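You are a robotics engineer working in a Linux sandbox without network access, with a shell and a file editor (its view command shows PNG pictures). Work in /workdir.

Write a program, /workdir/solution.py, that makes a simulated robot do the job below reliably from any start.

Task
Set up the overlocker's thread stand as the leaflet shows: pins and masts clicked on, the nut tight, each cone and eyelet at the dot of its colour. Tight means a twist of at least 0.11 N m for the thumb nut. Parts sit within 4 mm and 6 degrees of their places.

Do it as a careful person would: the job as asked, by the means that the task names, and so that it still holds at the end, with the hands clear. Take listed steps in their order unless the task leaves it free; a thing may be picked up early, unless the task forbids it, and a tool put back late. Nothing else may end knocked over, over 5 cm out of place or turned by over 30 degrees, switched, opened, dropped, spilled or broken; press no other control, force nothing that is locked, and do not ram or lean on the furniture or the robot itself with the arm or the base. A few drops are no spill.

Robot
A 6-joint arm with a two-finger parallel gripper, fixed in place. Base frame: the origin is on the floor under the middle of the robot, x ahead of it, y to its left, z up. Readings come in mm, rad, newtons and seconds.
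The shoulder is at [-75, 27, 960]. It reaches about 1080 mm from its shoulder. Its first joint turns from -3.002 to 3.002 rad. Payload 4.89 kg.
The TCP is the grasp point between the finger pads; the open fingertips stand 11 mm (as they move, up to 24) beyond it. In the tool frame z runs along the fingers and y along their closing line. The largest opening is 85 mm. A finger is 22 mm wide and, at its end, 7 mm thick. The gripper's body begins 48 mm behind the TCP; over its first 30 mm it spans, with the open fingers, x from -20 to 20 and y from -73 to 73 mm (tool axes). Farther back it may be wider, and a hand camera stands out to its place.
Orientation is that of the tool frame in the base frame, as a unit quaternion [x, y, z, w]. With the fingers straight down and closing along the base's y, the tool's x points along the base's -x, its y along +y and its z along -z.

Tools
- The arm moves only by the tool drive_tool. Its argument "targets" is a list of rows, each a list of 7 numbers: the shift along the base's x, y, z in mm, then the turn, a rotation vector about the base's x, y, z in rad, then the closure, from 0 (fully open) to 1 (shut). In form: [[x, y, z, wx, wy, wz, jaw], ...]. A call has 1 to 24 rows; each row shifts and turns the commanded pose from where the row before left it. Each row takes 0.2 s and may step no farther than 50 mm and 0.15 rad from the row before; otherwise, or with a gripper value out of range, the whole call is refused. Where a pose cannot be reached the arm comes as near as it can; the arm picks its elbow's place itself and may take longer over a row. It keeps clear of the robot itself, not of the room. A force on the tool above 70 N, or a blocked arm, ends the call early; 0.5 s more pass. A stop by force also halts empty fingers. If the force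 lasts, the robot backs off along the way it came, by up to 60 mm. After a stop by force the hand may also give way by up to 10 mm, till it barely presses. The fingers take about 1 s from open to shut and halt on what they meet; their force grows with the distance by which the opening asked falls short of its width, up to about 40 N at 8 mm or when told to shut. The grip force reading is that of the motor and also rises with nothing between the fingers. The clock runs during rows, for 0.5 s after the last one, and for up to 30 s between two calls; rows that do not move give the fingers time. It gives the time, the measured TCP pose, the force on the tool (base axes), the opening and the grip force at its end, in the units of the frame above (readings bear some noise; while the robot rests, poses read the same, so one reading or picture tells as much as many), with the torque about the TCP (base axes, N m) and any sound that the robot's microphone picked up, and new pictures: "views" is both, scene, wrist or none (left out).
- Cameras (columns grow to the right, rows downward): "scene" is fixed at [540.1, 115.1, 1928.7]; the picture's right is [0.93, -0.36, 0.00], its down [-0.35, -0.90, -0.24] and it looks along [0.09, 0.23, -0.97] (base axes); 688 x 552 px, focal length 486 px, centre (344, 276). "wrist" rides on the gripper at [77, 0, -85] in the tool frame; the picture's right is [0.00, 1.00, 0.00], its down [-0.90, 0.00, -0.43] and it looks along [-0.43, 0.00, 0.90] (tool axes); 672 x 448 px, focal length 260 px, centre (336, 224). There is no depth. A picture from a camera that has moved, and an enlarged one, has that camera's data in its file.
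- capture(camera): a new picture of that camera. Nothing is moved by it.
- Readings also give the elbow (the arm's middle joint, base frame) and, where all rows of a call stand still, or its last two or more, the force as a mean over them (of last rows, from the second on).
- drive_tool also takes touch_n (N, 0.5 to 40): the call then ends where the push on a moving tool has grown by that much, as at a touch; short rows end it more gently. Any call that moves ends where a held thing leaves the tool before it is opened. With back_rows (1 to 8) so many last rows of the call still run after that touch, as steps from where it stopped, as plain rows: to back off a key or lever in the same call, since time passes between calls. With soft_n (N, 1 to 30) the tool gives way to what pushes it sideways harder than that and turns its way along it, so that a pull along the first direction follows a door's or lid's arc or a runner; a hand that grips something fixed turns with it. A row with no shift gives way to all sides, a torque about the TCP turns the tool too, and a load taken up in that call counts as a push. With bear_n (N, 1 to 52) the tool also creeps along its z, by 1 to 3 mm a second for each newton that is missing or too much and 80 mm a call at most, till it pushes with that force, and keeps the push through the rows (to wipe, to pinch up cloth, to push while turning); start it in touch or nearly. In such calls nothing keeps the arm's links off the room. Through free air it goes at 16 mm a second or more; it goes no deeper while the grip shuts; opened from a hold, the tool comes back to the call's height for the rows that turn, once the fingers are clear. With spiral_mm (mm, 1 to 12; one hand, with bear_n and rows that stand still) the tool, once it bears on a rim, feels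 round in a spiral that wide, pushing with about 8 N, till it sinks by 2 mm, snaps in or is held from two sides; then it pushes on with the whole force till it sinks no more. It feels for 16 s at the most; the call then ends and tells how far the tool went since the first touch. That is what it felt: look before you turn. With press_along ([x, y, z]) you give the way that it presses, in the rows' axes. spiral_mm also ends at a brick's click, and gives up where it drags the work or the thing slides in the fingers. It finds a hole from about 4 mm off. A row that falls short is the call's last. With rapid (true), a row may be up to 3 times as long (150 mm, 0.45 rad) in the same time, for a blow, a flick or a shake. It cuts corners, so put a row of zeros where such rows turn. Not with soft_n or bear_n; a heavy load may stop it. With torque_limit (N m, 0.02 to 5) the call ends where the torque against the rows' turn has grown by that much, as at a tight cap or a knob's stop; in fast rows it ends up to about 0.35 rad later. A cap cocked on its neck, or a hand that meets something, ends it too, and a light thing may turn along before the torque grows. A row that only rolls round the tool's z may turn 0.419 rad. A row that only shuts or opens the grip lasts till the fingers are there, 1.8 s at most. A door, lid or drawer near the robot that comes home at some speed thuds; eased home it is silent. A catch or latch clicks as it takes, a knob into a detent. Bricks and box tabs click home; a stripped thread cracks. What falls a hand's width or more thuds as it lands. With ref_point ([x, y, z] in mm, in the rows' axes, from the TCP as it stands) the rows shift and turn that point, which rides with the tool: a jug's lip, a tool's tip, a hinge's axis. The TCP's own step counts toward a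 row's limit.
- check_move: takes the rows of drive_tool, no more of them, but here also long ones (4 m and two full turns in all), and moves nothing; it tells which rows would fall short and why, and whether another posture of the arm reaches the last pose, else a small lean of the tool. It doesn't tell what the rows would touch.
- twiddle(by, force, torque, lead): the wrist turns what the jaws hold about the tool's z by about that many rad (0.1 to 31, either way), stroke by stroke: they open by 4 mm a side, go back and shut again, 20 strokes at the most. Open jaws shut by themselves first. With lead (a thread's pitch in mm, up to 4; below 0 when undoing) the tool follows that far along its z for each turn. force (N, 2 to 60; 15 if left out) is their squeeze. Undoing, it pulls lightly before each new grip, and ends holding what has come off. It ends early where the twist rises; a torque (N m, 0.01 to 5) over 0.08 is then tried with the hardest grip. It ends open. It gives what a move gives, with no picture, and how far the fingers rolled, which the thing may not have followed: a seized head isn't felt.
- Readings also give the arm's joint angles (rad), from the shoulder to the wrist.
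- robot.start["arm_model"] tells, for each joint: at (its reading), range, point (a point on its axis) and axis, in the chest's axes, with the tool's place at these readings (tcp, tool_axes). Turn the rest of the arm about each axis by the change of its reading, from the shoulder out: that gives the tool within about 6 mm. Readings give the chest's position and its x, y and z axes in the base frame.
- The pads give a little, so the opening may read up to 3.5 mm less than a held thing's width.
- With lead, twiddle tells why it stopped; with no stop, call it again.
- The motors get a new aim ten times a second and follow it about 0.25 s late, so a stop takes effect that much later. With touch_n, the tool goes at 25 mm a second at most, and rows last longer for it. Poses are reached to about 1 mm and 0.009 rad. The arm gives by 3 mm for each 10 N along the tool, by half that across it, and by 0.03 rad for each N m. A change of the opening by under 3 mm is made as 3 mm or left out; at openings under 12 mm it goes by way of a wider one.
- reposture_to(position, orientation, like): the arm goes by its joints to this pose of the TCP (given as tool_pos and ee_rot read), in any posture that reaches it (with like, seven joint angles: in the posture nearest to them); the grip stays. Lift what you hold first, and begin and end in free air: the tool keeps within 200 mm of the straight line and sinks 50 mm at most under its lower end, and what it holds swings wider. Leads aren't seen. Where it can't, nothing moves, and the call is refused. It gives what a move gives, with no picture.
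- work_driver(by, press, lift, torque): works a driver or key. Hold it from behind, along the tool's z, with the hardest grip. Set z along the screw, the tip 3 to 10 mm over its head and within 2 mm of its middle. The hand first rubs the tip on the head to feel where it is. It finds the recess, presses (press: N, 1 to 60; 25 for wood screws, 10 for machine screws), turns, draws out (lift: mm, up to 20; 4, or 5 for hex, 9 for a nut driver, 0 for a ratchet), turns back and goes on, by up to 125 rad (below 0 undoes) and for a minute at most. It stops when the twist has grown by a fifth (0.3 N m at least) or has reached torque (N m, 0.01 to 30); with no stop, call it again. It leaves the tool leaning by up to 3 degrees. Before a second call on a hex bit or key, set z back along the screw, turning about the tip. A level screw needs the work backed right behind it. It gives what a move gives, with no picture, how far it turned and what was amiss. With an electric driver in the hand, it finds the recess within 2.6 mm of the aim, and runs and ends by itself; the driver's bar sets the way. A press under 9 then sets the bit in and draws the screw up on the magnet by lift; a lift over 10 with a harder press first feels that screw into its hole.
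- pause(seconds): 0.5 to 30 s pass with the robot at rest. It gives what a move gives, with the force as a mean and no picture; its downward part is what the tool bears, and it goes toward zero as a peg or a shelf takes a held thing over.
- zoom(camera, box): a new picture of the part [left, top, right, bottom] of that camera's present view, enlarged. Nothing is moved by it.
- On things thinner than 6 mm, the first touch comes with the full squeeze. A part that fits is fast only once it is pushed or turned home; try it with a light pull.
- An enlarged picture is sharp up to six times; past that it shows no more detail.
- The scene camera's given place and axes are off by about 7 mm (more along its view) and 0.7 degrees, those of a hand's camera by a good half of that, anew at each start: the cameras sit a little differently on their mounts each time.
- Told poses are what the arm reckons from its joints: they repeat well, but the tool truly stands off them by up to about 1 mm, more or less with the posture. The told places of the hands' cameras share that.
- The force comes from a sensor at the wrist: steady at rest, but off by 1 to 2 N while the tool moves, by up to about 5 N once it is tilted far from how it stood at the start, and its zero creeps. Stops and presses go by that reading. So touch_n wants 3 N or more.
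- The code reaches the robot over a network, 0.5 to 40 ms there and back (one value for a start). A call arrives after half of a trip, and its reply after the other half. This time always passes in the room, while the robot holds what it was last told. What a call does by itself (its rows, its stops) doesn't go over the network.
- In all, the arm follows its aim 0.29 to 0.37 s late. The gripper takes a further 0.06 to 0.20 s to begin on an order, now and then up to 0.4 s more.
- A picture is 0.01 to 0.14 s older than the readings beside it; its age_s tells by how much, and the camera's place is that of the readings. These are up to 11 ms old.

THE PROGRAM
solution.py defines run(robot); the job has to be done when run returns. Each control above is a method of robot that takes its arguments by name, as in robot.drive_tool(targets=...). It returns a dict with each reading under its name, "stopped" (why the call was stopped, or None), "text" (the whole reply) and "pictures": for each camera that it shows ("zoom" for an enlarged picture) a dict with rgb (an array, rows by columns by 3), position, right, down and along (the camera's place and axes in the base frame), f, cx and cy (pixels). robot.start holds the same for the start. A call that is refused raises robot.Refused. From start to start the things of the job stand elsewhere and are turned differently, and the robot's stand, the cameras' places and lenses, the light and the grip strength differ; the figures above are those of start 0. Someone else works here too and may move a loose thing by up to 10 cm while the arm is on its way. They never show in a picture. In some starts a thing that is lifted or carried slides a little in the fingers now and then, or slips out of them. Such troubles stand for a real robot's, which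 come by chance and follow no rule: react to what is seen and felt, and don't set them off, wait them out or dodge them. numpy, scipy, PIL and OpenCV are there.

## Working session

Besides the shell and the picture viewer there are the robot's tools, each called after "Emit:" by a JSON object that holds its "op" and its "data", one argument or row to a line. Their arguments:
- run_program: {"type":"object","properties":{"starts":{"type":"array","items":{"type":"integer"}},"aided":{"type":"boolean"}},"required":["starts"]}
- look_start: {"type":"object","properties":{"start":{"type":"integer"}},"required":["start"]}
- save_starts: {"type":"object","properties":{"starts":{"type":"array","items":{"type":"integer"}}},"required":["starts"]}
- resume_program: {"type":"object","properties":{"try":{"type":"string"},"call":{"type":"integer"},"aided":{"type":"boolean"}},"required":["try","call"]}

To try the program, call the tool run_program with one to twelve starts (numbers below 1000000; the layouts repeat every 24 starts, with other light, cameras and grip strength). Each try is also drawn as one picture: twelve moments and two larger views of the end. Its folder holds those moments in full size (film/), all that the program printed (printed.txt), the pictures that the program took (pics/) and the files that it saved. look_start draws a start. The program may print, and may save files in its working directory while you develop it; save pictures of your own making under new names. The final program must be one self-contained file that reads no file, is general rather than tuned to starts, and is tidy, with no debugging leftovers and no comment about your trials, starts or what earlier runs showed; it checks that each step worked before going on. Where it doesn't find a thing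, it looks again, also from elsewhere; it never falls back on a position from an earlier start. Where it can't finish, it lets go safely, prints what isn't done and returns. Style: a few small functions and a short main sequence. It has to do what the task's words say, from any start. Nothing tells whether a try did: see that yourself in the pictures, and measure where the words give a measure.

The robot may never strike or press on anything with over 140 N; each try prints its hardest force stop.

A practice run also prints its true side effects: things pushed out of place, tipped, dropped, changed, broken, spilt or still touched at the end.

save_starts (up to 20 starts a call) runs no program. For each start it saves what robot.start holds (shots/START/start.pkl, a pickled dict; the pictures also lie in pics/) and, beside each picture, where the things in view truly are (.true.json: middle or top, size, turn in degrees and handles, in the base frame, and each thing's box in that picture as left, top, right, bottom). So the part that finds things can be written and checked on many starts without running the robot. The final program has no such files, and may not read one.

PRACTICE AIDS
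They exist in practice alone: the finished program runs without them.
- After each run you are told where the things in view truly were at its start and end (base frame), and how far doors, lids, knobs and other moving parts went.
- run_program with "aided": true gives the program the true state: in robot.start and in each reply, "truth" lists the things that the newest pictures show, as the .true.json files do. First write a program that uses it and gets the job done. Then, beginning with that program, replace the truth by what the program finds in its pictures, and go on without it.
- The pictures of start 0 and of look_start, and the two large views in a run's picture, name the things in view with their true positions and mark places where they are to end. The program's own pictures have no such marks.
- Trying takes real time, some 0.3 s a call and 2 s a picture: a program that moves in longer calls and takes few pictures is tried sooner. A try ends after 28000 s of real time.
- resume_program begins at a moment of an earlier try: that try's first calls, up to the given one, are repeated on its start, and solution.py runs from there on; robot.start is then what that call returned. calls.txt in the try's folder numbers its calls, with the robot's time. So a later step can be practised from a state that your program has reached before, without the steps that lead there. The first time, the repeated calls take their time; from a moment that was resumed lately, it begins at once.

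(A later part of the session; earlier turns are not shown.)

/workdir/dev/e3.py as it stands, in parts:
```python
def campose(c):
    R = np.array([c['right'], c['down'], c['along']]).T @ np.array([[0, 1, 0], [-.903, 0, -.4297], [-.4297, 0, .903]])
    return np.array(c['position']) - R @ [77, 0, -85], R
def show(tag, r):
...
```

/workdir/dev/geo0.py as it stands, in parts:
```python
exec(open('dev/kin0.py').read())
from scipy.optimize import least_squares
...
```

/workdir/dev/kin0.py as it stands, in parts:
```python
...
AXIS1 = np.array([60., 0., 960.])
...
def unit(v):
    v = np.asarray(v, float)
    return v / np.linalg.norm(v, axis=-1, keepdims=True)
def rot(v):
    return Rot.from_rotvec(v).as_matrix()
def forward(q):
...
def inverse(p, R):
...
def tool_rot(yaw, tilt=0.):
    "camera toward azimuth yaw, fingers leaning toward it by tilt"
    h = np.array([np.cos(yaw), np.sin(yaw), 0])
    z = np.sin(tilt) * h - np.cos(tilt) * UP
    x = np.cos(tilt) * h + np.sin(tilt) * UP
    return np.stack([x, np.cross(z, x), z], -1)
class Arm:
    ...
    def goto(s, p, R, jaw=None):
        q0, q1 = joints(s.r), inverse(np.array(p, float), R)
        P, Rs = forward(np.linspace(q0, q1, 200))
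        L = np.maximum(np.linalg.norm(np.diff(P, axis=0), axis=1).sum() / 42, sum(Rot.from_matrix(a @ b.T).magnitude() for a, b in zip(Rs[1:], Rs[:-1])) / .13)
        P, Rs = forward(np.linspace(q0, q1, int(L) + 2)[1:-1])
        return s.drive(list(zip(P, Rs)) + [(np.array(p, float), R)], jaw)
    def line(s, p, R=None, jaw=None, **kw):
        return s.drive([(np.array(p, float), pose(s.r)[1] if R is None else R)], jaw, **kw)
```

View /workdir/pics/a.png

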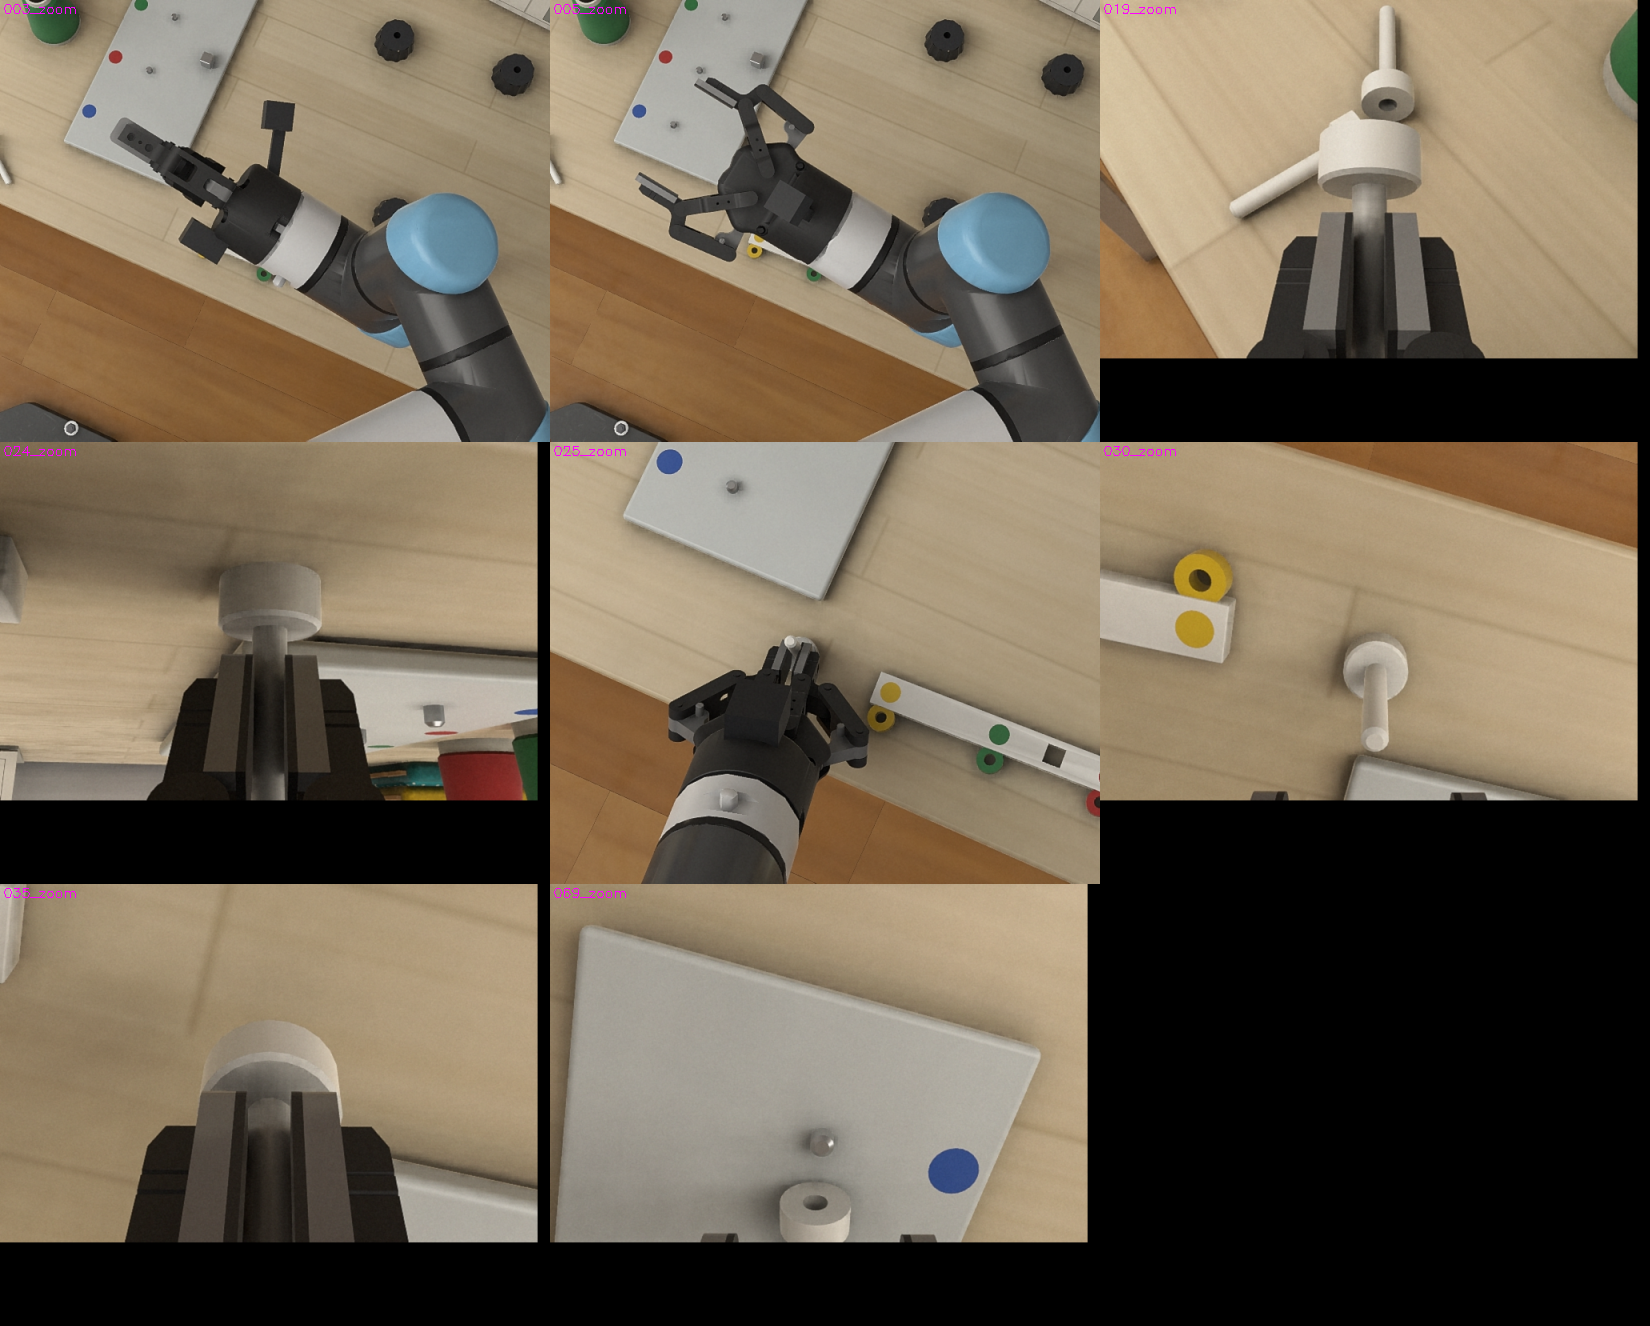

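```bash
cd /workdir; sed -n 26,36p runs/005_start0/calls.txt | cut -c1-150; cat > /tmp/t.py <<'EOF'
exec(open('dev/kin0.py').read())
c=json.load(open('runs/005_start0/pics/003_zoom.json')); c0=json.load(open('runs/005_start0/pics/000_scene.json'))
p = np.array([500, 330, 1150.]); d = unit(p - c0['position']); z = unit(np.cross(d, [1, 0.8, 0])); z = z if z[1] > 0 else -z
out=[]
for f,R,(a,b) in (('003',np.stack([np.cross(d, z), d, z], -1),(2,0)),('005',np.stack([-d, np.cross(z, -d), z], -1),(2,1))):
    c=json.load(open(f'runs/005_start0/pics/{f}_zoom.json')); im=cv2.imread(f'runs/005_start0/pics/{f}_zoom.png')
    u,v=np.meshgrid(np.arange(-320,40,.4),np.arange(-110,110,.4))
    P=p+u[...,None]*R[:,a]+v[...,None]*R[:,b]-c['position']
    m=(np.stack([P@c['right'],P@c['down']],-1)/(P@c['along'])[...,None]*c['f']+[c['cx'],c['cy']]).astype(np.float32)
    o=cv2.remap(im,m[...,0],m[...,1],cv2.INTER_CUBIC); o=(255*(o/255.)**.7).astype(np.uint8)
    for k in range(-320,40,20): cv2.line(o,(int((k+320)/.4),0),(int((k+320)/.4),999),(0,255,255) if k%100==0 else (0,150,0),1); cv2.putText(o,str(k),(int((k+320)/.4),12),0,.4,(0,0,255))
    for k in range(-100,110,20): cv2.line(o,(0,int((k+110)/.4)),(999,int((k+110)/.4)),(0,255,255) if k==0 else (0,150,0),1); cv2.putText(o,str(k),(0,int((k+110)/.4)),0,.4,(0,0,255))
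    out.append(o)
cv2.imwrite('pics/a.png',np.vstack(out))
EOF
python3 /tmp/t.py
```

```text
26 38.9 s drive_tool
27 40.4 s drive_tool
28 41.2 s drive_tool
29 41.3 s zoom
30 42.8 s drive_tool
31 43.7 s drive_tool
32 44.6 s drive_tool
33 45.9 s drive_tool
34 47.2 s drive_tool
35 48.5 s drive_tool
36 49.7 s drive_tool
```

View /workdir/pics/a.png

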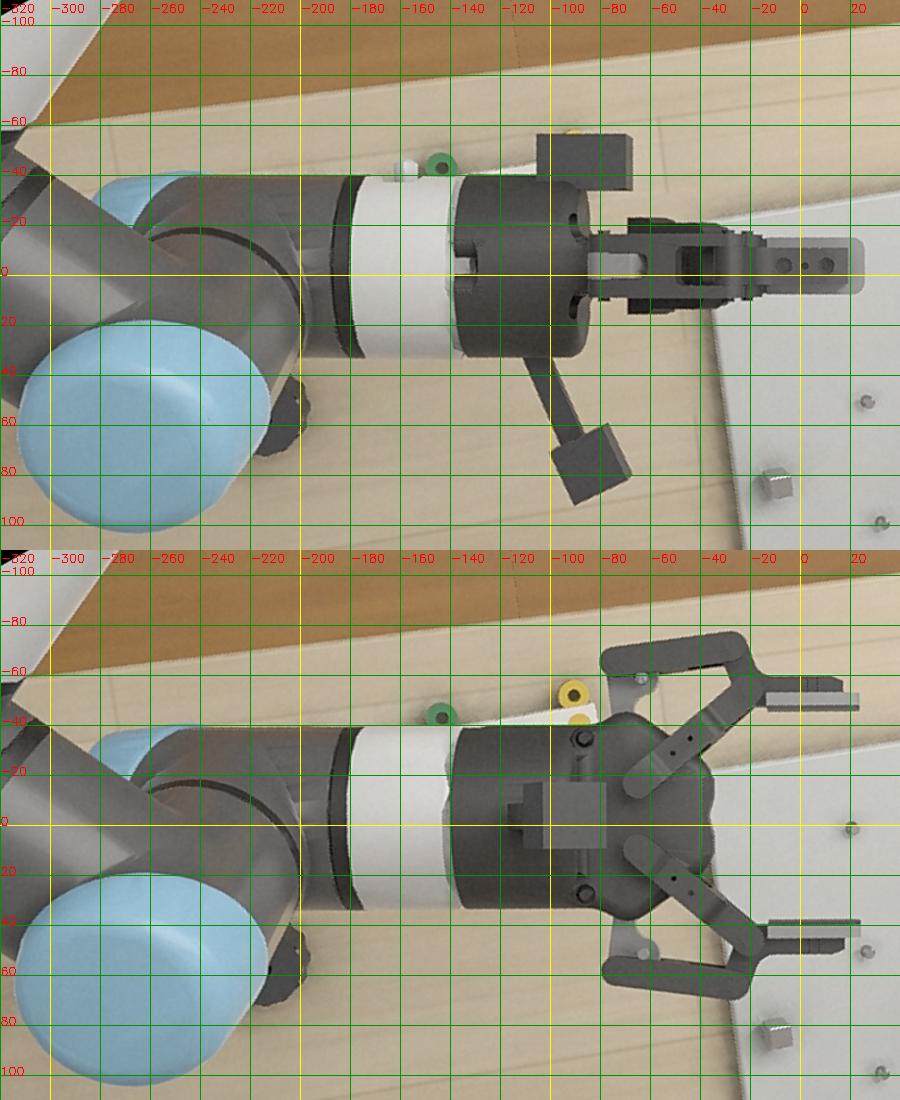

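```bash
cd /workdir; cat > dev/e4.py <<'EOF'
KEYS={'arm_model','chest axes','chest position','clock','ee_rot','elbow','ft_force','ft_torque','gripper_force','gripper_width','joint angles','stopped','text','tool_pos','truth','pictures',"joints allow a turn about the tool's z of"}
def show(tag, r):
    print(tag, r['clock'], r['tool_pos'], r['ft_force'], r['ft_torque'], r['gripper_width'], r['gripper_force'], r['stopped'], {k: v for k, v in r.items() if k not in KEYS})
def run(robot):
    D = lambda rows, **kw: robot.drive_tool(targets=rows, **kw)
    show('touch', D([[0,0,-8,0,0,0,1]], touch_n=3))
    r = D([[0,0,0,0,0,0,1]]*5, bear_n=25, spiral_mm=4); show('spiral', r); print(r['text'])
    r = D([[0,0,0,0,0,0,1]]*5, bear_n=35); show('bear', r)
    for k in range(9):
        show('up', D([[0,0,2,0,0,0,1],[0,0,0,0,0,0,1],[0,0,0,0,0,0,1]]))
    show('open', D([[0,0,0,0,0,0,.6]]))
    D([[0,0,40,0,0,0,.6]]*2)
    r = robot.zoom(camera='wrist', box=[216, 100, 456, 260]); print([t for t in r['truth'] if 'pin' in t['name']][-1])
EOF
cat dev/kin0.py dev/e4.py > solution.py
```

```text
(no output)
```

Emit:
{"op": "resume_program", "data": {
  "try": "005_start0",
  "call": 32,
  "aided": true
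}}

```text
start 0: the program ran to its end; ended at 68 s after 15 calls; force stops 0; side effects: none; picture: runs/006_start0/film.png
truly, at the start (base frame, mm): thread stand base middle [568.0, 531.0, 756.0], turned -134.0 degrees; cone holder middle [748.0, 224.0, 756.0], turned 35.0 degrees; thread cone middle [366.0, 761.0, 795.0], turned 20.0 degrees; cone holder middle [963.0, 339.0, 756.0], turned 159.0 degrees; thread cone middle [440.0, 621.0, 795.0], turned 67.0 degrees; cone holder middle [760.0, 49.0, 756.0], turned 125.0 degrees; thread cone middle [512.0, 722.0, 795.0], turned -62.0 degrees; cone holder middle [840.0, 436.0, 756.0], turned -170.0 degrees; thread cone middle [259.0, 732.0, 795.0], turned 147.0 degrees; thread guide bar middle [610.0, 200.0, 746.0], turned -42.0 degrees; long mast middle [1049.0, 206.0, 752.0], turned -146.0 degrees; mast extension middle [815.0, 139.0, 796.0], turned -14.0 degrees; spool pin middle [185.0, 657.0, 748.0], turned -75.0 degrees; spool pin middle [303.0, 612.0, 748.0], turned 159.0 degrees; spool pin middle [275.0, 541.0, 749.0], turned -144.0 degrees; spool pin middle [314.0, 472.0, 748.0], turned -144.0 degrees
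truly, at the end (base frame, mm): thread stand base middle [568.0, 531.0, 756.0], turned -134.0 degrees; cone holder middle [748.0, 224.0, 756.0], turned 35.0 degrees; thread cone middle [366.0, 761.0, 795.0], turned 20.0 degrees; cone holder middle [963.0, 339.0, 756.0], turned 159.0 degrees; thread cone middle [440.0, 621.0, 795.0], turned 67.0 degrees; cone holder middle [760.0, 49.0, 756.0], turned 125.0 degrees; thread cone middle [512.0, 722.0, 795.0], turned -62.0 degrees; cone holder middle [840.0, 436.0, 756.0], turned -170.0 degrees; thread cone middle [259.0, 732.0, 795.0], turned 147.0 degrees; thread guide bar middle [610.0, 200.0, 746.0], turned -42.0 degrees; long mast middle [1049.0, 206.0, 752.0], turned -146.0 degrees; mast extension middle [815.0, 139.0, 796.0], turned -14.0 degrees; spool pin middle [185.0, 657.0, 748.0], turned -75.0 degrees; spool pin middle [303.0, 612.0, 748.0], turned 159.0 degrees; spool pin middle [273.0, 543.0, 748.0], turned 157.0 degrees; spool pin middle [477.0, 457.0, 787.0], turned -104.0 degrees
.0, 455.2, 796.1] [-0.1, 0.4, 1.4] [0.03, -0.04, -0.01] 7.8 39.6 stopped in row 5: it sank and bears again, or is held from two sides; the commanded pose is now the measured one {'mean force': [-0.97, -0.38, 9.71], 'the tool went since the first touch': [-0.7, -1.7, -8.1], 'heard': 'snap', 'stopped in row 5': 'it sank and bears again, or is held from two sides; the commanded pose is now the measured one'}
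clock: 51.0
tool_pos: [476.0, 455.2, 796.1]
ee_rot: [-0.501, 0.866, -0.001, -0.002]
ft_force: [-0.1, 0.4, 1.4]
mean force: [-0.97, -0.38, 9.71]
ft_torque: [0.03, -0.04, -0.01]
gripper_width: 7.8
gripper_force: 39.6
joint angles: [0.613, 0.567, 0.0, 1.798, 2.363, 1.573, -0.436]
elbow: [243.1, 137.1, 1317.8]
joints allow a turn about the tool's z of: [3.491, -2.618]
the tool went since the first touch: [-0.7, -1.7, -8.1]
chest position: [0.0, 0.1, 960.0]
chest axes: [[1.0, 0.0, 0.0], [0.0, 1.0, 0.0], [0.0, 0.0, 1.0]]
heard: snap
stopped in row 5: it sank and bears again, or is held from two sides; the commanded pose is now the measured one
bear 52.7 [476.3, 455.7, 793.8] [-6.4, -4.6, 30.3] [-0.08, 0.22, -0.01] 7.8 39.4 None {'mean force': [-5.41, -3.57, 24.75]}
up 54.0 [476.3, 455.8, 793.8] [-6.1, -3.5, 25.2] [-0.08, 0.08, 0.0] 7.8 39.8 None {'mean force': [-5.79, -3.81, 24.64]}
up 55.3 [476.4, 455.8, 793.8] [-5.2, -3.2, 20.9] [-0.05, 0.06, -0.01] 7.8 39.7 None {'mean force': [-5.18, -3.29, 21.34]}
up 56.6 [476.3, 455.8, 793.8] [-4.1, -2.5, 16.2] [-0.03, 0.06, -0.01] 7.8 40.5 None {'mean force': [-4.24, -2.56, 16.81]}
up 57.9 [476.3, 455.8, 793.8] [-3.0, -1.6, 11.6] [-0.02, 0.03, 0.01] 7.8 39.7 None {'mean force': [-3.21, -1.74, 12.19]}
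up 59.1 [476.3, 455.8, 793.9] [-1.9, -0.8, 7.4] [0.01, 0.0, 0.0] 7.8 40.2 None {'mean force': [-2.12, -0.82, 7.59]}
up 60.4 [476.3, 455.9, 793.9] [-1.2, 0.1, 2.4] [0.0, -0.05, 0.0] 7.8 40.0 None {'mean force': [-1.03, 0.06, 2.99]}
up 61.7 [476.3, 455.9, 794.0] [-0.2, 0.7, -2.9] [-0.02, -0.07, 0.0] 7.8 39.3 None {'mean force': [0.02, 0.71, -1.93]}
up 63.0 [476.3, 455.9, 794.1] [0.0, 0.5, -5.9] [-0.03, -0.05, 0.0] 7.8 39.9 None {'mean force': [0.13, 0.72, -5.64]}
up 64.3 [476.3, 455.9, 795.4] [0.2, 0.4, -7.9] [-0.02, 0.02, 0.01] 7.8 40.2 None {'mean force': [0.41, 0.6, -7.95]}
open 66.6 [476.3, 455.9, 795.4] [0.1, 0.4, 0.3] [-0.05, 0.0, 0.01] 34.4 0.1 None {'mean force': [0.05, 0.2, 0.11]}
{'name': 'spool pin', 'centre': [477.0, 457.0, 787.0], 'size': [24.0, 24.0, 66.0], 'yaw': -104.0, 'tilt': 1, 'foot_top_z': [753.0, 820.0]}
```

```bash
cd /workdir; cat runs/006*/printed.txt | head -22 | cut -c1-700
```

```text
touch 45.7 [476.6, 457.0, 804.1] [0.1, 0.1, 0.6] [-0.01, 0.0, 0.02] 7.8 39.9 stopped in row 1: the force on the tool changed by as much as was asked; the commanded pose now lies on the row's line, as far along as the tool got {'stopped in row 1': "the force on the tool changed by as much as was asked; the commanded pose now lies on the row's line, as far along as the tool got"}
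spiral 51.0 [476.0, 455.2, 796.1] [-0.1, 0.4, 1.4] [0.03, -0.04, -0.01] 7.8 39.6 stopped in row 5: it sank and bears again, or is held from two sides; the commanded pose is now the measured one {'mean force': [-0.97, -0.38, 9.71], 'the tool went since the first touch': [-0.7, -1.7, -8.1], 'heard': 'snap', 'stopped in row 5': 'it sank and bears again, or is held from two sides; the commanded pose is now the measured one'}
clock: 51.0
tool_pos: [476.0, 455.2, 796.1]
ee_rot: [-0.501, 0.866, -0.001, -0.002]
ft_force: [-0.1, 0.4, 1.4]
mean force: [-0.97, -0.38, 9.71]
ft_torque: [0.03, -0.04, -0.01]
gripper_width: 7.8
gripper_force: 39.6
joint angles: [0.613, 0.567, 0.0, 1.798, 2.363, 1.573, -0.436]
elbow: [243.1, 137.1, 1317.8]
joints allow a turn about the tool's z of: [3.491, -2.618]
the tool went since the first touch: [-0.7, -1.7, -8.1]
chest position: [0.0, 0.1, 960.0]
chest axes: [[1.0, 0.0, 0.0], [0.0, 1.0, 0.0], [0.0, 0.0, 1.0]]
heard: snap
stopped in row 5: it sank and bears again, or is held from two sides; the commanded pose is now the measured one
bear 52.7 [476.3, 455.7, 793.8] [-6.4, -4.6, 30.3] [-0.08, 0.22, -0.01] 7.8 39.4 None {'mean force': [-5.41, -3.57, 24.75]}
up 54.0 [476.3, 455.8, 793.8] [-6.1, -3.5, 25.2] [-0.08, 0.08, 0.0] 7.8 39.8 None {'mean force': [-5.79, -3.81, 24.64]}
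up 55.3 [476.4, 455.8, 793.8] [-5.2, -3.2, 20.9] [-0.05, 0.06, -0.01] 7.8 39.7 None {'mean force': [-5.18, -3.29, 21.34]}
up 56.6 [476.3, 455.8, 793.8] [-4.1, -2.5, 16.2] [-0.03, 0.06, -0.01] 7.8 40.5 None {'mean force': [-4.24, -2.56, 16.81]}
```

```bash
cd /workdir; cat > dev/e5.py <<'EOF'
CAM_P = np.array([77., 0, -85]); 
LOG=[]
def keep(tag, r):
    LOG.append((tag, {k: v for k, v in r.items() if k != 'text'})); return r
def run(robot):
    arm = Arm(robot)
    r = keep('start', robot.start)
    b = [t for t in r['truth'] if 'base' in t['name']][0]; yaw0 = np.radians(b['yaw']); b = np.array(b['centre'])
    az = np.arctan2(b[1], b[0] - 60)
    c = r['pictures']['scene']; side = np.sign(np.cross([np.cos(az), np.sin(az), 0], c['position'] - AXIS1)[2])
    q = np.array([az + (0.9 if side < 0 else 0.9), -.35, 2.3, 1.95, 1.57, 0])
    arm.goto(*forward(q))
    keep('scene', robot.capture(camera='scene'))
    for x in (0, 344):
        for y in (0, 276):
            keep('tile', robot.zoom(camera='scene', box=[x, y, x + 344, y + 276]))
    dots = b + rot([0, 0, yaw0]) @ [0, -61, -4]
    for yaw, tilt, dist in [(-2.6, -.0, 260), (-1.6, 0.4, 340), (-1.2,-.4,300), (0, -.45, 300), (1.2, -.4, 300), (1.6, .4, 340), (2.6, 0.3, 270)]:
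        R = tool_rot(az + np.pi + yaw, tilt)
        p = dots - R @ unit([-.15, 0, 1]) * dist - R @ CAM_P
        q = inverse(p, R)
        if q[2] < .1 or abs(q[5]) > 3: print('skip', yaw); continue
        arm.goto(p, R)
        keep('cal', robot.capture(camera='wrist'))
    pickle.dump(LOG, open('log.pkl', 'wb'))
EOF
cat dev/kin0.py dev/e5.py > solution.py
```

```text
(no output)
```

Emit:
{"op": "run_program", "data": {
  "starts": [1,2,3,8,9,11],
  "aided": true
}}

```text
start 1: the program ran to its end; ended at 20 s after 16 calls; force stops 0; side effects: none; picture: runs/007_start1/film.png
truly, at the start (base frame, mm): thread stand base middle [729.0, 507.0, 756.0], turned 116.0 degrees; cone holder middle [543.0, 339.0, 756.0], turned 114.0 degrees; thread cone middle [448.0, 826.0, 795.0], turned -32.0 degrees; cone holder middle [856.0, 100.0, 756.0], turned -51.0 degrees; thread cone middle [483.0, 628.0, 795.0], turned -58.0 degrees; cone holder middle [885.0, 298.0, 756.0], turned -2.0 degrees; thread cone middle [541.0, 732.0, 795.0], turned -12.0 degrees; cone holder middle [992.0, 258.0, 756.0], turned -32.0 degrees; thread cone middle [381.0, 740.0, 795.0], turned 153.0 degrees; thread guide bar middle [637.0, 354.0, 746.0], turned 133.0 degrees; long mast middle [1098.0, 233.0, 752.0], turned -48.0 degrees; mast extension middle [1018.0, 151.0, 796.0], turned -45.0 degrees; spool pin middle [258.0, 705.0, 748.0], turned 126.0 degrees; spool pin middle [333.0, 524.0, 748.0], turned 177.0 degrees; spool pin middle [394.0, 576.0, 748.0], turned -92.0 degrees; spool pin middle [453.0, 521.0, 748.0], turned 169.0 degrees
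truly, at the end (base frame, mm): thread stand base middle [729.0, 507.0, 756.0], turned 116.0 degrees; cone holder middle [543.0, 339.0, 756.0], turned 114.0 degrees; thread cone middle [448.0, 826.0, 795.0], turned -32.0 degrees; cone holder middle [856.0, 100.0, 756.0], turned -51.0 degrees; thread cone middle [483.0, 628.0, 795.0], turned -58.0 degrees; cone holder middle [885.0, 298.0, 756.0], turned -2.0 degrees; thread cone middle [541.0, 732.0, 795.0], turned -12.0 degrees; cone holder middle [992.0, 258.0, 756.0], turned -32.0 degrees; thread cone middle [381.0, 740.0, 795.0], turned 153.0 degrees; thread guide bar middle [637.0, 354.0, 746.0], turned 133.0 degrees; long mast middle [1098.0, 233.0, 752.0], turned -48.0 degrees; mast extension middle [1018.0, 151.0, 796.0], turned -45.0 degrees; spool pin middle [258.0, 705.0, 748.0], turned 126.0 degrees; spool pin middle [333.0, 524.0, 748.0], turned 177.0 degrees; spool pin middle [394.0, 576.0, 748.0], turned -92.0 degrees; spool pin middle [453.0, 521.0, 748.0], turned 169.0 degrees
skip -1.6
skip 1.6

start 2: the program ran to its end; ended at 22 s after 20 calls; force stops 0; side effects: none; picture: runs/007_start2/film.png
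truly, at the start (base frame, mm): thread stand base middle [592.0, 577.0, 756.0], turned -133.0 degrees; cone holder middle [726.0, 286.0, 756.0], turned 63.0 degrees; thread cone middle [490.0, 899.0, 795.0], turned 52.0 degrees; cone holder middle [822.0, 230.0, 756.0], turned -149.0 degrees; thread cone middle [409.0, 663.0, 795.0], turned -177.0 degrees; cone holder middle [779.0, 416.0, 756.0], turned -119.0 degrees; thread cone middle [545.0, 790.0, 795.0], turned -167.0 degrees; cone holder middle [839.0, 334.0, 756.0], turned 71.0 degrees; thread cone middle [279.0, 869.0, 795.0], turned 112.0 degrees; thread guide bar middle [663.0, 190.0, 746.0], turned -59.0 degrees; long mast middle [1010.0, 264.0, 752.0], turned -178.0 degrees; mast extension middle [903.0, 244.0, 796.0], turned -48.0 degrees; spool pin middle [230.0, 760.0, 749.0], turned -50.0 degrees; spool pin middle [323.0, 743.0, 748.0], turned 106.0 degrees; spool pin middle [324.0, 529.0, 748.0], turned 166.0 degrees; spool pin middle [403.0, 444.0, 749.0], turned 36.0 degrees
truly, at the end (base frame, mm): thread stand base middle [592.0, 577.0, 756.0], turned -133.0 degrees; cone holder middle [726.0, 286.0, 756.0], turned 63.0 degrees; thread cone middle [490.0, 899.0, 795.0], turned 52.0 degrees; cone holder middle [822.0, 230.0, 756.0], turned -149.0 degrees; thread cone middle [409.0, 663.0, 795.0], turned -177.0 degrees; cone holder middle [779.0, 416.0, 756.0], turned -119.0 degrees; thread cone middle [545.0, 790.0, 795.0], turned -167.0 degrees; cone holder middle [839.0, 334.0, 756.0], turned 71.0 degrees; thread cone middle [279.0, 869.0, 795.0], turned 112.0 degrees; thread guide bar middle [663.0, 190.0, 746.0], turned -59.0 degrees; long mast middle [1010.0, 264.0, 752.0], turned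 -178.0 degrees; mast extension middle [903.0, 244.0, 796.0], turned -48.0 degrees; spool pin middle [230.0, 760.0, 749.0], turned -50.0 degrees; spool pin middle [323.0, 743.0, 748.0], turned 106.0 degrees; spool pin middle [324.0, 529.0, 748.0], turned 166.0 degrees; spool pin middle [403.0, 444.0, 749.0], turned 36.0 degrees

start 3: the program ran to its end; ended at 21 s after 18 calls; force stops 0; side effects: none; picture: runs/007_start3/film.png
truly, at the start (base frame, mm): thread stand base middle [677.0, 588.0, 756.0], turned 47.0 degrees; cone holder middle [831.0, 162.0, 756.0], turned 93.0 degrees; thread cone middle [639.0, 797.0, 795.0], turned 173.0 degrees; cone holder middle [611.0, 257.0, 756.0], turned 67.0 degrees; thread cone middle [443.0, 617.0, 795.0], turned 46.0 degrees; cone holder middle [1075.0, 152.0, 756.0], turned -109.0 degrees; thread cone middle [534.0, 724.0, 795.0], turned -65.0 degrees; cone holder middle [747.0, 204.0, 756.0], turned 152.0 degrees; thread cone middle [438.0, 840.0, 795.0], turned 66.0 degrees; thread guide bar middle [445.0, 384.0, 746.0], turned 137.0 degrees; long mast middle [815.0, 326.0, 752.0], turned 108.0 degrees; mast extension middle [907.0, 192.0, 796.0], turned -61.0 degrees; spool pin middle [266.0, 721.0, 749.0], turned -60.0 degrees; spool pin middle [379.0, 666.0, 748.0], turned -65.0 degrees; spool pin middle [401.0, 562.0, 748.0], turned -102.0 degrees; spool pin middle [462.0, 494.0, 749.0], turned 3.0 degrees
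truly, at the end (base frame, mm): thread stand base middle [677.0, 588.0, 756.0], turned 47.0 degrees; cone holder middle [831.0, 162.0, 756.0], turned 93.0 degrees; thread cone middle [639.0, 797.0, 795.0], turned 173.0 degrees; cone holder middle [611.0, 257.0, 756.0], turned 67.0 degrees; thread cone middle [443.0, 617.0, 795.0], turned 46.0 degrees; cone holder middle [1075.0, 152.0, 756.0], turned -109.0 degrees; thread cone middle [534.0, 724.0, 795.0], turned -65.0 degrees; cone holder middle [747.0, 204.0, 756.0], turned 152.0 degrees; thread cone middle [438.0, 840.0, 795.0], turned 66.0 degrees; thread guide bar middle [445.0, 384.0, 746.0], turned 137.0 degrees; long mast middle [815.0, 326.0, 752.0], turned 108.0 degrees; mast extension middle [907.0, 192.0, 796.0], turned -61.0 degrees; spool pin middle [266.0, 721.0, 749.0], turned -60.0 degrees; spool pin middle [379.0, 666.0, 748.0], turned -65.0 degrees; spool pin middle [401.0, 562.0, 748.0], turned -102.0 degrees; spool pin middle [462.0, 494.0, 749.0], turned 3.0 degrees
skip -1.6

start 8: the program ran to its end; ended at 25 s after 21 calls; force stops 0; side effects: none; picture: runs/007_start8/film.png
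truly, at the start (base frame, mm): thread stand base middle [558.0, -409.0, 756.0], turned -137.0 degrees; cone holder middle [307.0, -540.0, 756.0], turned 85.0 degrees; thread cone middle [946.0, -180.0, 795.0], turned -84.0 degrees; cone holder middle [340.0, -818.0, 756.0], turned -12.0 degrees; thread cone middle [685.0, -188.0, 795.0], turned -139.0 degrees; cone holder middle [435.0, -298.0, 756.0], turned 113.0 degrees; thread cone middle [864.0, -265.0, 795.0], turned -115.0 degrees; cone holder middle [461.0, -694.0, 756.0], turned -131.0 degrees; thread cone middle [824.0, -107.0, 795.0], turned 176.0 degrees; thread guide bar middle [253.0, -402.0, 746.0], turned 40.0 degrees; long mast middle [272.0, -682.0, 752.0], turned -141.0 degrees; mast extension middle [379.0, -619.0, 796.0], turned -136.0 degrees; spool pin middle [748.0, 28.0, 748.0], turned 79.0 degrees; spool pin middle [715.0, -90.0, 748.0], turned 178.0 degrees; spool pin middle [650.0, -34.0, 748.0], turned 134.0 degrees; spool pin middle [475.0, -207.0, 749.0], turned -82.0 degrees
truly, at the end (base frame, mm): thread stand base middle [558.0, -409.0, 756.0], turned -137.0 degrees; cone holder middle [307.0, -540.0, 756.0], turned 85.0 degrees; thread cone middle [946.0, -180.0, 795.0], turned -84.0 degrees; cone holder middle [340.0, -818.0, 756.0], turned -12.0 degrees; thread cone middle [685.0, -188.0, 795.0], turned -139.0 degrees; cone holder middle [435.0, -298.0, 756.0], turned 113.0 degrees; thread cone middle [864.0, -265.0, 795.0], turned -115.0 degrees; cone holder middle [461.0, -694.0, 756.0], turned -131.0 degrees; thread cone middle [824.0, -107.0, 795.0], turned 176.0 degrees; thread guide bar middle [253.0, -402.0, 746.0], turned 40.0 degrees; long mast middle [272.0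, -682.0, 752.0], turned -141.0 degrees; mast extension middle [379.0, -619.0, 796.0], turned -136.0 degrees; spool pin middle [748.0, 28.0, 748.0], turned 79.0 degrees; spool pin middle [715.0, -90.0, 748.0], turned 178.0 degrees; spool pin middle [650.0, -34.0, 748.0], turned 134.0 degrees; spool pin middle [475.0, -207.0, 749.0], turned -82.0 degrees

start 9: the program ran to its end; ended at 23 s after 20 calls; force stops 0; side effects: none; picture: runs/007_start9/film.png
truly, at the start (base frame, mm): thread stand base middle [681.0, 585.0, 756.0], turned -131.0 degrees; cone holder middle [764.0, 271.0, 756.0], turned -118.0 degrees; thread cone middle [506.0, 809.0, 795.0], turned 83.0 degrees; cone holder middle [795.0, -17.0, 756.0], turned -147.0 degrees; thread cone middle [392.0, 590.0, 795.0], turned 35.0 degrees; cone holder middle [1023.0, 91.0, 756.0], turned 103.0 degrees; thread cone middle [540.0, 678.0, 795.0], turned -49.0 degrees; cone holder middle [652.0, 334.0, 756.0], turned -143.0 degrees; thread cone middle [352.0, 768.0, 795.0], turned -167.0 degrees; thread guide bar middle [817.0, 387.0, 746.0], turned 143.0 degrees; long mast middle [846.0, 189.0, 752.0], turned -180.0 degrees; mast extension middle [948.0, 153.0, 796.0], turned -57.0 degrees; spool pin middle [274.0, 583.0, 748.0], turned -124.0 degrees; spool pin middle [351.0, 502.0, 748.0], turned 110.0 degrees; spool pin middle [404.0, 438.0, 749.0], turned -149.0 degrees; spool pin middle [554.0, 313.0, 749.0], turned 60.0 degrees
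truly, at the end (base frame, mm): thread stand base middle [681.0, 585.0, 756.0], turned -131.0 degrees; cone holder middle [764.0, 271.0, 756.0], turned -118.0 degrees; thread cone middle [506.0, 809.0, 795.0], turned 83.0 degrees; cone holder middle [795.0, -17.0, 756.0], turned -147.0 degrees; thread cone middle [392.0, 590.0, 795.0], turned 35.0 degrees; cone holder middle [1023.0, 91.0, 756.0], turned 103.0 degrees; thread cone middle [540.0, 678.0, 795.0], turned -49.0 degrees; cone holder middle [652.0, 334.0, 756.0], turned -143.0 degrees; thread cone middle [352.0, 768.0, 795.0], turned -167.0 degrees; thread guide bar middle [817.0, 387.0, 746.0], turned 143.0 degrees; long mast middle [846.0, 189.0, 752.0], turned -180.0 degrees; mast extension middle [948.0, 153.0, 796.0], turned -57.0 degrees; spool pin middle [274.0, 583.0, 748.0], turned -124.0 degrees; spool pin middle [351.0, 502.0, 748.0], turned 110.0 degrees; spool pin middle [404.0, 438.0, 749.0], turned -149.0 degrees; spool pin middle [554.0, 313.0, 749.0], turned 60.0 degrees

start 11: the program ran to its end; ended at 25 s after 21 calls; force stops 0; side effects: none; picture: runs/007_start11/film.png
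truly, at the start (base frame, mm): thread stand base middle [659.0, 328.0, 756.0], turned -42.0 degrees; cone holder middle [644.0, 130.0, 756.0], turned 63.0 degrees; thread cone middle [501.0, 741.0, 795.0], turned -52.0 degrees; cone holder middle [770.0, -53.0, 756.0], turned -71.0 degrees; thread cone middle [451.0, 536.0, 795.0], turned 25.0 degrees; cone holder middle [1042.0, 174.0, 756.0], turned 109.0 degrees; thread cone middle [591.0, 656.0, 795.0], turned 105.0 degrees; cone holder middle [746.0, 433.0, 756.0], turned -37.0 degrees; thread cone middle [412.0, 625.0, 795.0], turned 134.0 degrees; thread guide bar middle [850.0, -3.0, 746.0], turned 136.0 degrees; long mast middle [902.0, 186.0, 752.0], turned -39.0 degrees; mast extension middle [889.0, 111.0, 796.0], turned -9.0 degrees; spool pin middle [333.0, 520.0, 748.0], turned -107.0 degrees; spool pin middle [250.0, 494.0, 749.0], turned 168.0 degrees; spool pin middle [375.0, 397.0, 749.0], turned -15.0 degrees; spool pin middle [495.0, 251.0, 749.0], turned -64.0 degrees
truly, at the end (base frame, mm): thread stand base middle [659.0, 328.0, 756.0], turned -42.0 degrees; cone holder middle [644.0, 130.0, 756.0], turned 63.0 degrees; thread cone middle [501.0, 741.0, 795.0], turned -52.0 degrees; cone holder middle [770.0, -53.0, 756.0], turned -71.0 degrees; thread cone middle [451.0, 536.0, 795.0], turned 25.0 degrees; cone holder middle [1042.0, 174.0, 756.0], turned 109.0 degrees; thread cone middle [591.0, 656.0, 795.0], turned 105.0 degrees; cone holder middle [746.0, 433.0, 756.0], turned -37.0 degrees; thread cone middle [412.0, 625.0, 795.0], turned 134.0 degrees; thread guide bar middle [850.0, -3.0, 746.0], turned 136.0 degrees; long mast middle [902.0, 186.0, 752.0], turned -39.0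 degrees; mast extension middle [889.0, 111.0, 796.0], turned -9.0 degrees; spool pin middle [333.0, 520.0, 748.0], turned -107.0 degrees; spool pin middle [250.0, 494.0, 749.0], turned 168.0 degrees; spool pin middle [375.0, 397.0, 749.0], turned -15.0 degrees; spool pin middle [495.0, 251.0, 749.0], turned -64.0 degrees
```

```bash
cd /workdir; ls runs; df -h /workdir | tail -1
```

```text
002_start0
003_start0
004_start0
005_start0
006_start0
007_start1
007_start11
007_start2
007_start3
007_start8
007_start9
/dev/vda        252G  1.6G   80G   2% /
```

```bash
cd /workdir; cat > /tmp/t.py <<'EOF'
exec(open('dev/kin0.py').read())
ims=[]
for s in (2,8,9,11):
    L=pickle.load(open(f'runs/007_start{s}/log.pkl','rb'))
    t=[r['pictures']['zoom']['rgb'] for k,r in L if k=='tile']
    im=np.hstack([np.vstack(t[:2]),np.vstack(t[2:])])
    print([ (r['pictures']['zoom']['cx'],r['pictures']['zoom']['cy'],r['pictures']['zoom']['f']) for k,r in L if k=='tile'])
    ims.append(im[...,::-1])
cv2.imwrite('pics/a.png',cv2.resize(np.vstack([np.hstack(ims[:2]),np.hstack(ims[2:])]),None,fx=.6,fy=.6,interpolation=cv2.INTER_AREA))
EOF
python3 /tmp/t.py
```

```text
[(688.0, 552.0, 1102.1), (688.0, 0.0, 1102.1), (0.0, 552.0, 1102.1), (0.0, 0.0, 1102.1)]
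[(688.0, 552.0, 1348.1), (688.0, 0.0, 1348.1), (0.0, 552.0, 1348.1), (0.0, 0.0, 1348.1)]
[(688.0, 552.0, 1496.4), (688.0, 0.0, 1496.4), (0.0, 552.0, 1496.4), (0.0, 0.0, 1496.4)]
[(688.0, 552.0, 1047.6), (688.0, 0.0, 1047.6), (0.0, 552.0, 1047.6), (0.0, 0.0, 1047.6)]
```

View /workdir/pics/a.png

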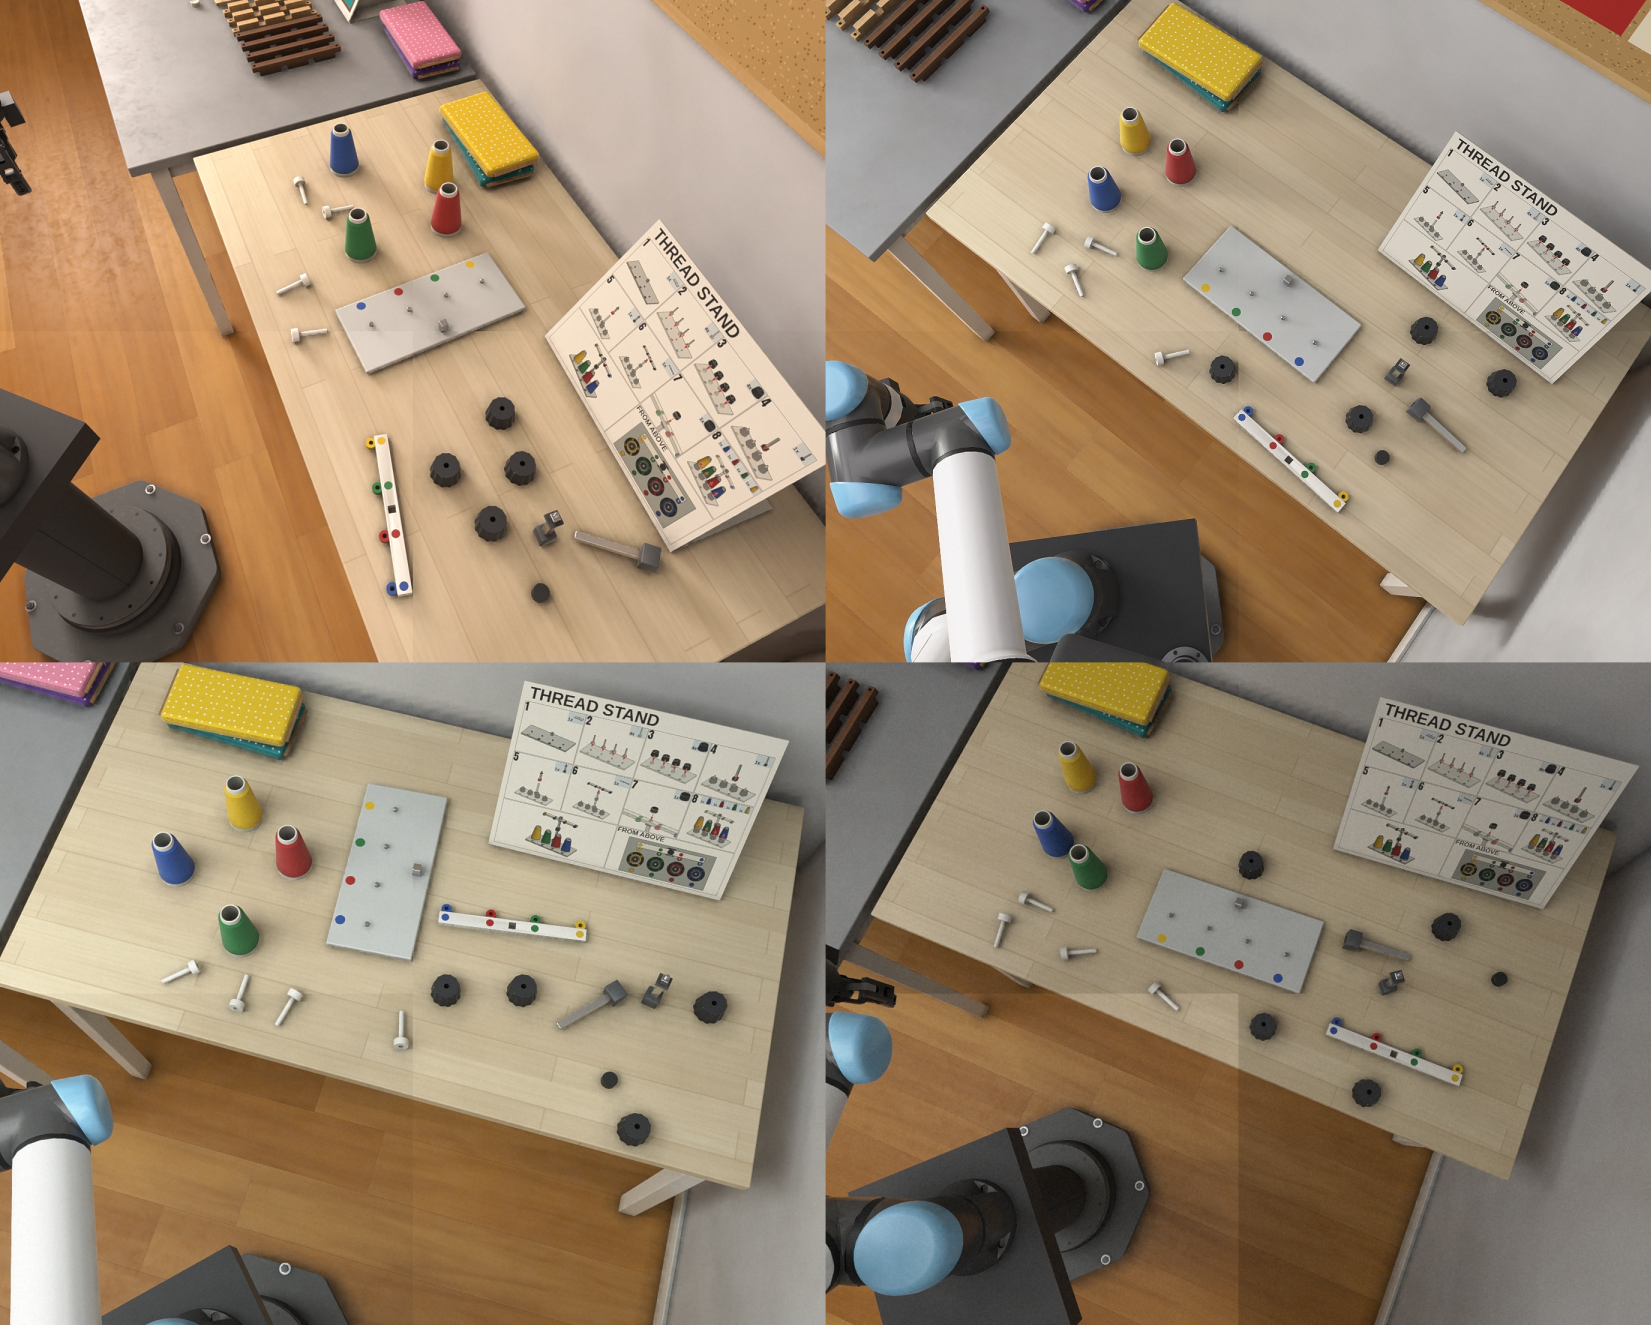

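```bash
cd /workdir; cat > /tmp/t.py <<'EOF'
exec(open('dev/kin0.py').read())
def feats(rgb):
    g=np.log(cv2.GaussianBlur(rgb.astype(np.float32),(0,0),1.0)+4)
    return np.dstack([g.mean(2), g[...,0]-g[...,2], g[...,1]-(g[...,0]+g[...,2])/2])
def proj(c,P):
    v=(np.array(P)-c['position'])@np.array([c['right'],c['down'],c['along']]).T; return v[...,:2]/v[...,2:]*c['f']+[c['cx'],c['cy']]
rows=[]
for s in (1,2,3,8,9,11):
    L=pickle.load(open(f'runs/007_start{s}/log.pkl','rb'))
    t=[r['pictures']['zoom']['rgb'] for k,r in L if k=='tile']
    im=np.hstack([np.vstack(t[:2]),np.vstack(t[2:])]); c=[r['pictures']['zoom'] for k,r in L if k=='tile'][0]
    F=feats(im); T=L[1][1]['truth']
    out=[]
    b=[x for x in T if 'base' in x['name']][0]; uv=proj(c,b['centre']).astype(int); w=F[uv[1]-250:uv[1]+250,uv[0]-250:uv[0]+250].reshape(-1,3); wood=np.median(w,0)
    print(s,'wood',wood,'base',np.median(F[uv[1]-15:uv[1]+15,uv[0]-15:uv[0]+15].reshape(-1,3),0)-wood)
    cal=[r['pictures']['wrist'] for k,r in L if k=='cal']
    for c2 in cal[:4]:
        F2=feats(c2['rgb']); uv=proj(c2,b['centre']).astype(int); w=F2[:250].reshape(-1,3); w=w[(w[:,1]>.15)&(w[:,1]<.7)]
        print('    wrist wood',np.median(w,0),np.percentile(w[:,1],[10,90]),'base',np.median(F2[uv[1]-15:uv[1]+15,uv[0]-15:uv[0]+15].reshape(-1,3),0))
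    if s in (2,11):
        D=F-wood; rows.append(np.hstack([np.clip(D[...,0]*100+180,0,255),np.clip(D[...,1]*300+128,0,255),np.clip(D[...,2]*600+128,0,255)]))
cv2.imwrite('pics/a.png',cv2.resize(np.vstack(rows).astype(np.uint8),None,fx=.45,fy=.45,interpolation=cv2.INTER_AREA))
EOF
python3 /tmp/t.py
```

```text
1 wood [5.19 0.24 0.05] base [ 0.09 -0.24 -0.03]
    wrist wood [5.07 0.28 0.04] [0.23 0.31] base [5.26 0.04 0.01]
    wrist wood [5.16 0.29 0.04] [0.27 0.31] base [5.27 0.04 0.01]
    wrist wood [5.16 0.29 0.05] [0.27 0.31] base [5.24 0.05 0.01]
    wrist wood [5.16 0.27 0.04] [0.21 0.31] base [5.29 0.04 0.01]
2 wood [5.19 0.39 0.03] base [ 0.02 -0.24 -0.03]
    wrist wood [5.16 0.38 0.04] [0.16 0.43] base [5.1  0.17 0.01]
    wrist wood [5.15 0.39 0.04] [0.16 0.44] base [5.17 0.17 0.01]
    wrist wood [5.12 0.41 0.04] [0.17 0.46] base [5.11 0.17 0.01]
    wrist wood [5.19 0.4  0.04] [0.16 0.44] base [5.16 0.17 0.01]
3 wood [5.07 0.32 0.05] base [ 0.1  -0.25 -0.03]
    wrist wood [5.4  0.3  0.06] [0.17 0.33] base [5.55 0.01 0.01]
    wrist wood [5.32 0.32 0.06] [0.29 0.34] base [5.42 0.07 0.02]
    wrist wood [5.35 0.32 0.06] [0.27 0.34] base [5.45 0.07 0.03]
    wrist wood [5.39 0.3  0.06] [0.19 0.33] base [5.5  0.06 0.02]
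8 wood [5.1  0.27 0.03] base [ 0.07 -0.25 -0.03]
    wrist wood [5.22 0.25 0.04] [0.21 0.28] base [5.24 0.03 0.02]
    wrist wood [5.27 0.26 0.04] [0.21 0.28] base [5.34 0.02 0.02]
    wrist wood [5.17 0.27 0.05] [0.25 0.29] base [5.19 0.03 0.02]
    wrist wood [5.12 0.27 0.05] [0.25 0.3 ] base [5.19 0.03 0.02]
9 wood [5.16 0.25 0.05] base [ 0.09 -0.25 -0.03]
    wrist wood [5.32 0.23 0.05] [0.19 0.27] base [ 5.4  -0.01  0.03]
    wrist wood [5.3  0.22 0.05] [0.18 0.26] base [ 5.41 -0.01  0.03]
    wrist wood [5.27 0.25 0.05] [0.23 0.27] base [ 5.39 -0.01  0.03]
    wrist wood [5.24 0.25 0.06] [0.23 0.27] base [ 5.28 -0.    0.03]
11 wood [4.88 0.29 0.05] base [ 0.11 -0.26 -0.03]
    wrist wood [5.01 0.25 0.05] [0.21 0.31] base [5.03 0.02 0.02]
    wrist wood [5.   0.26 0.05] [0.21 0.3 ] base [5.11 0.01 0.02]
    wrist wood [4.9  0.28 0.06] [0.25 0.3 ] base [4.97 0.01 0.02]
    wrist wood [4.97 0.28 0.06] [0.26 0.31] base [5.03 0.02 0.02]
```

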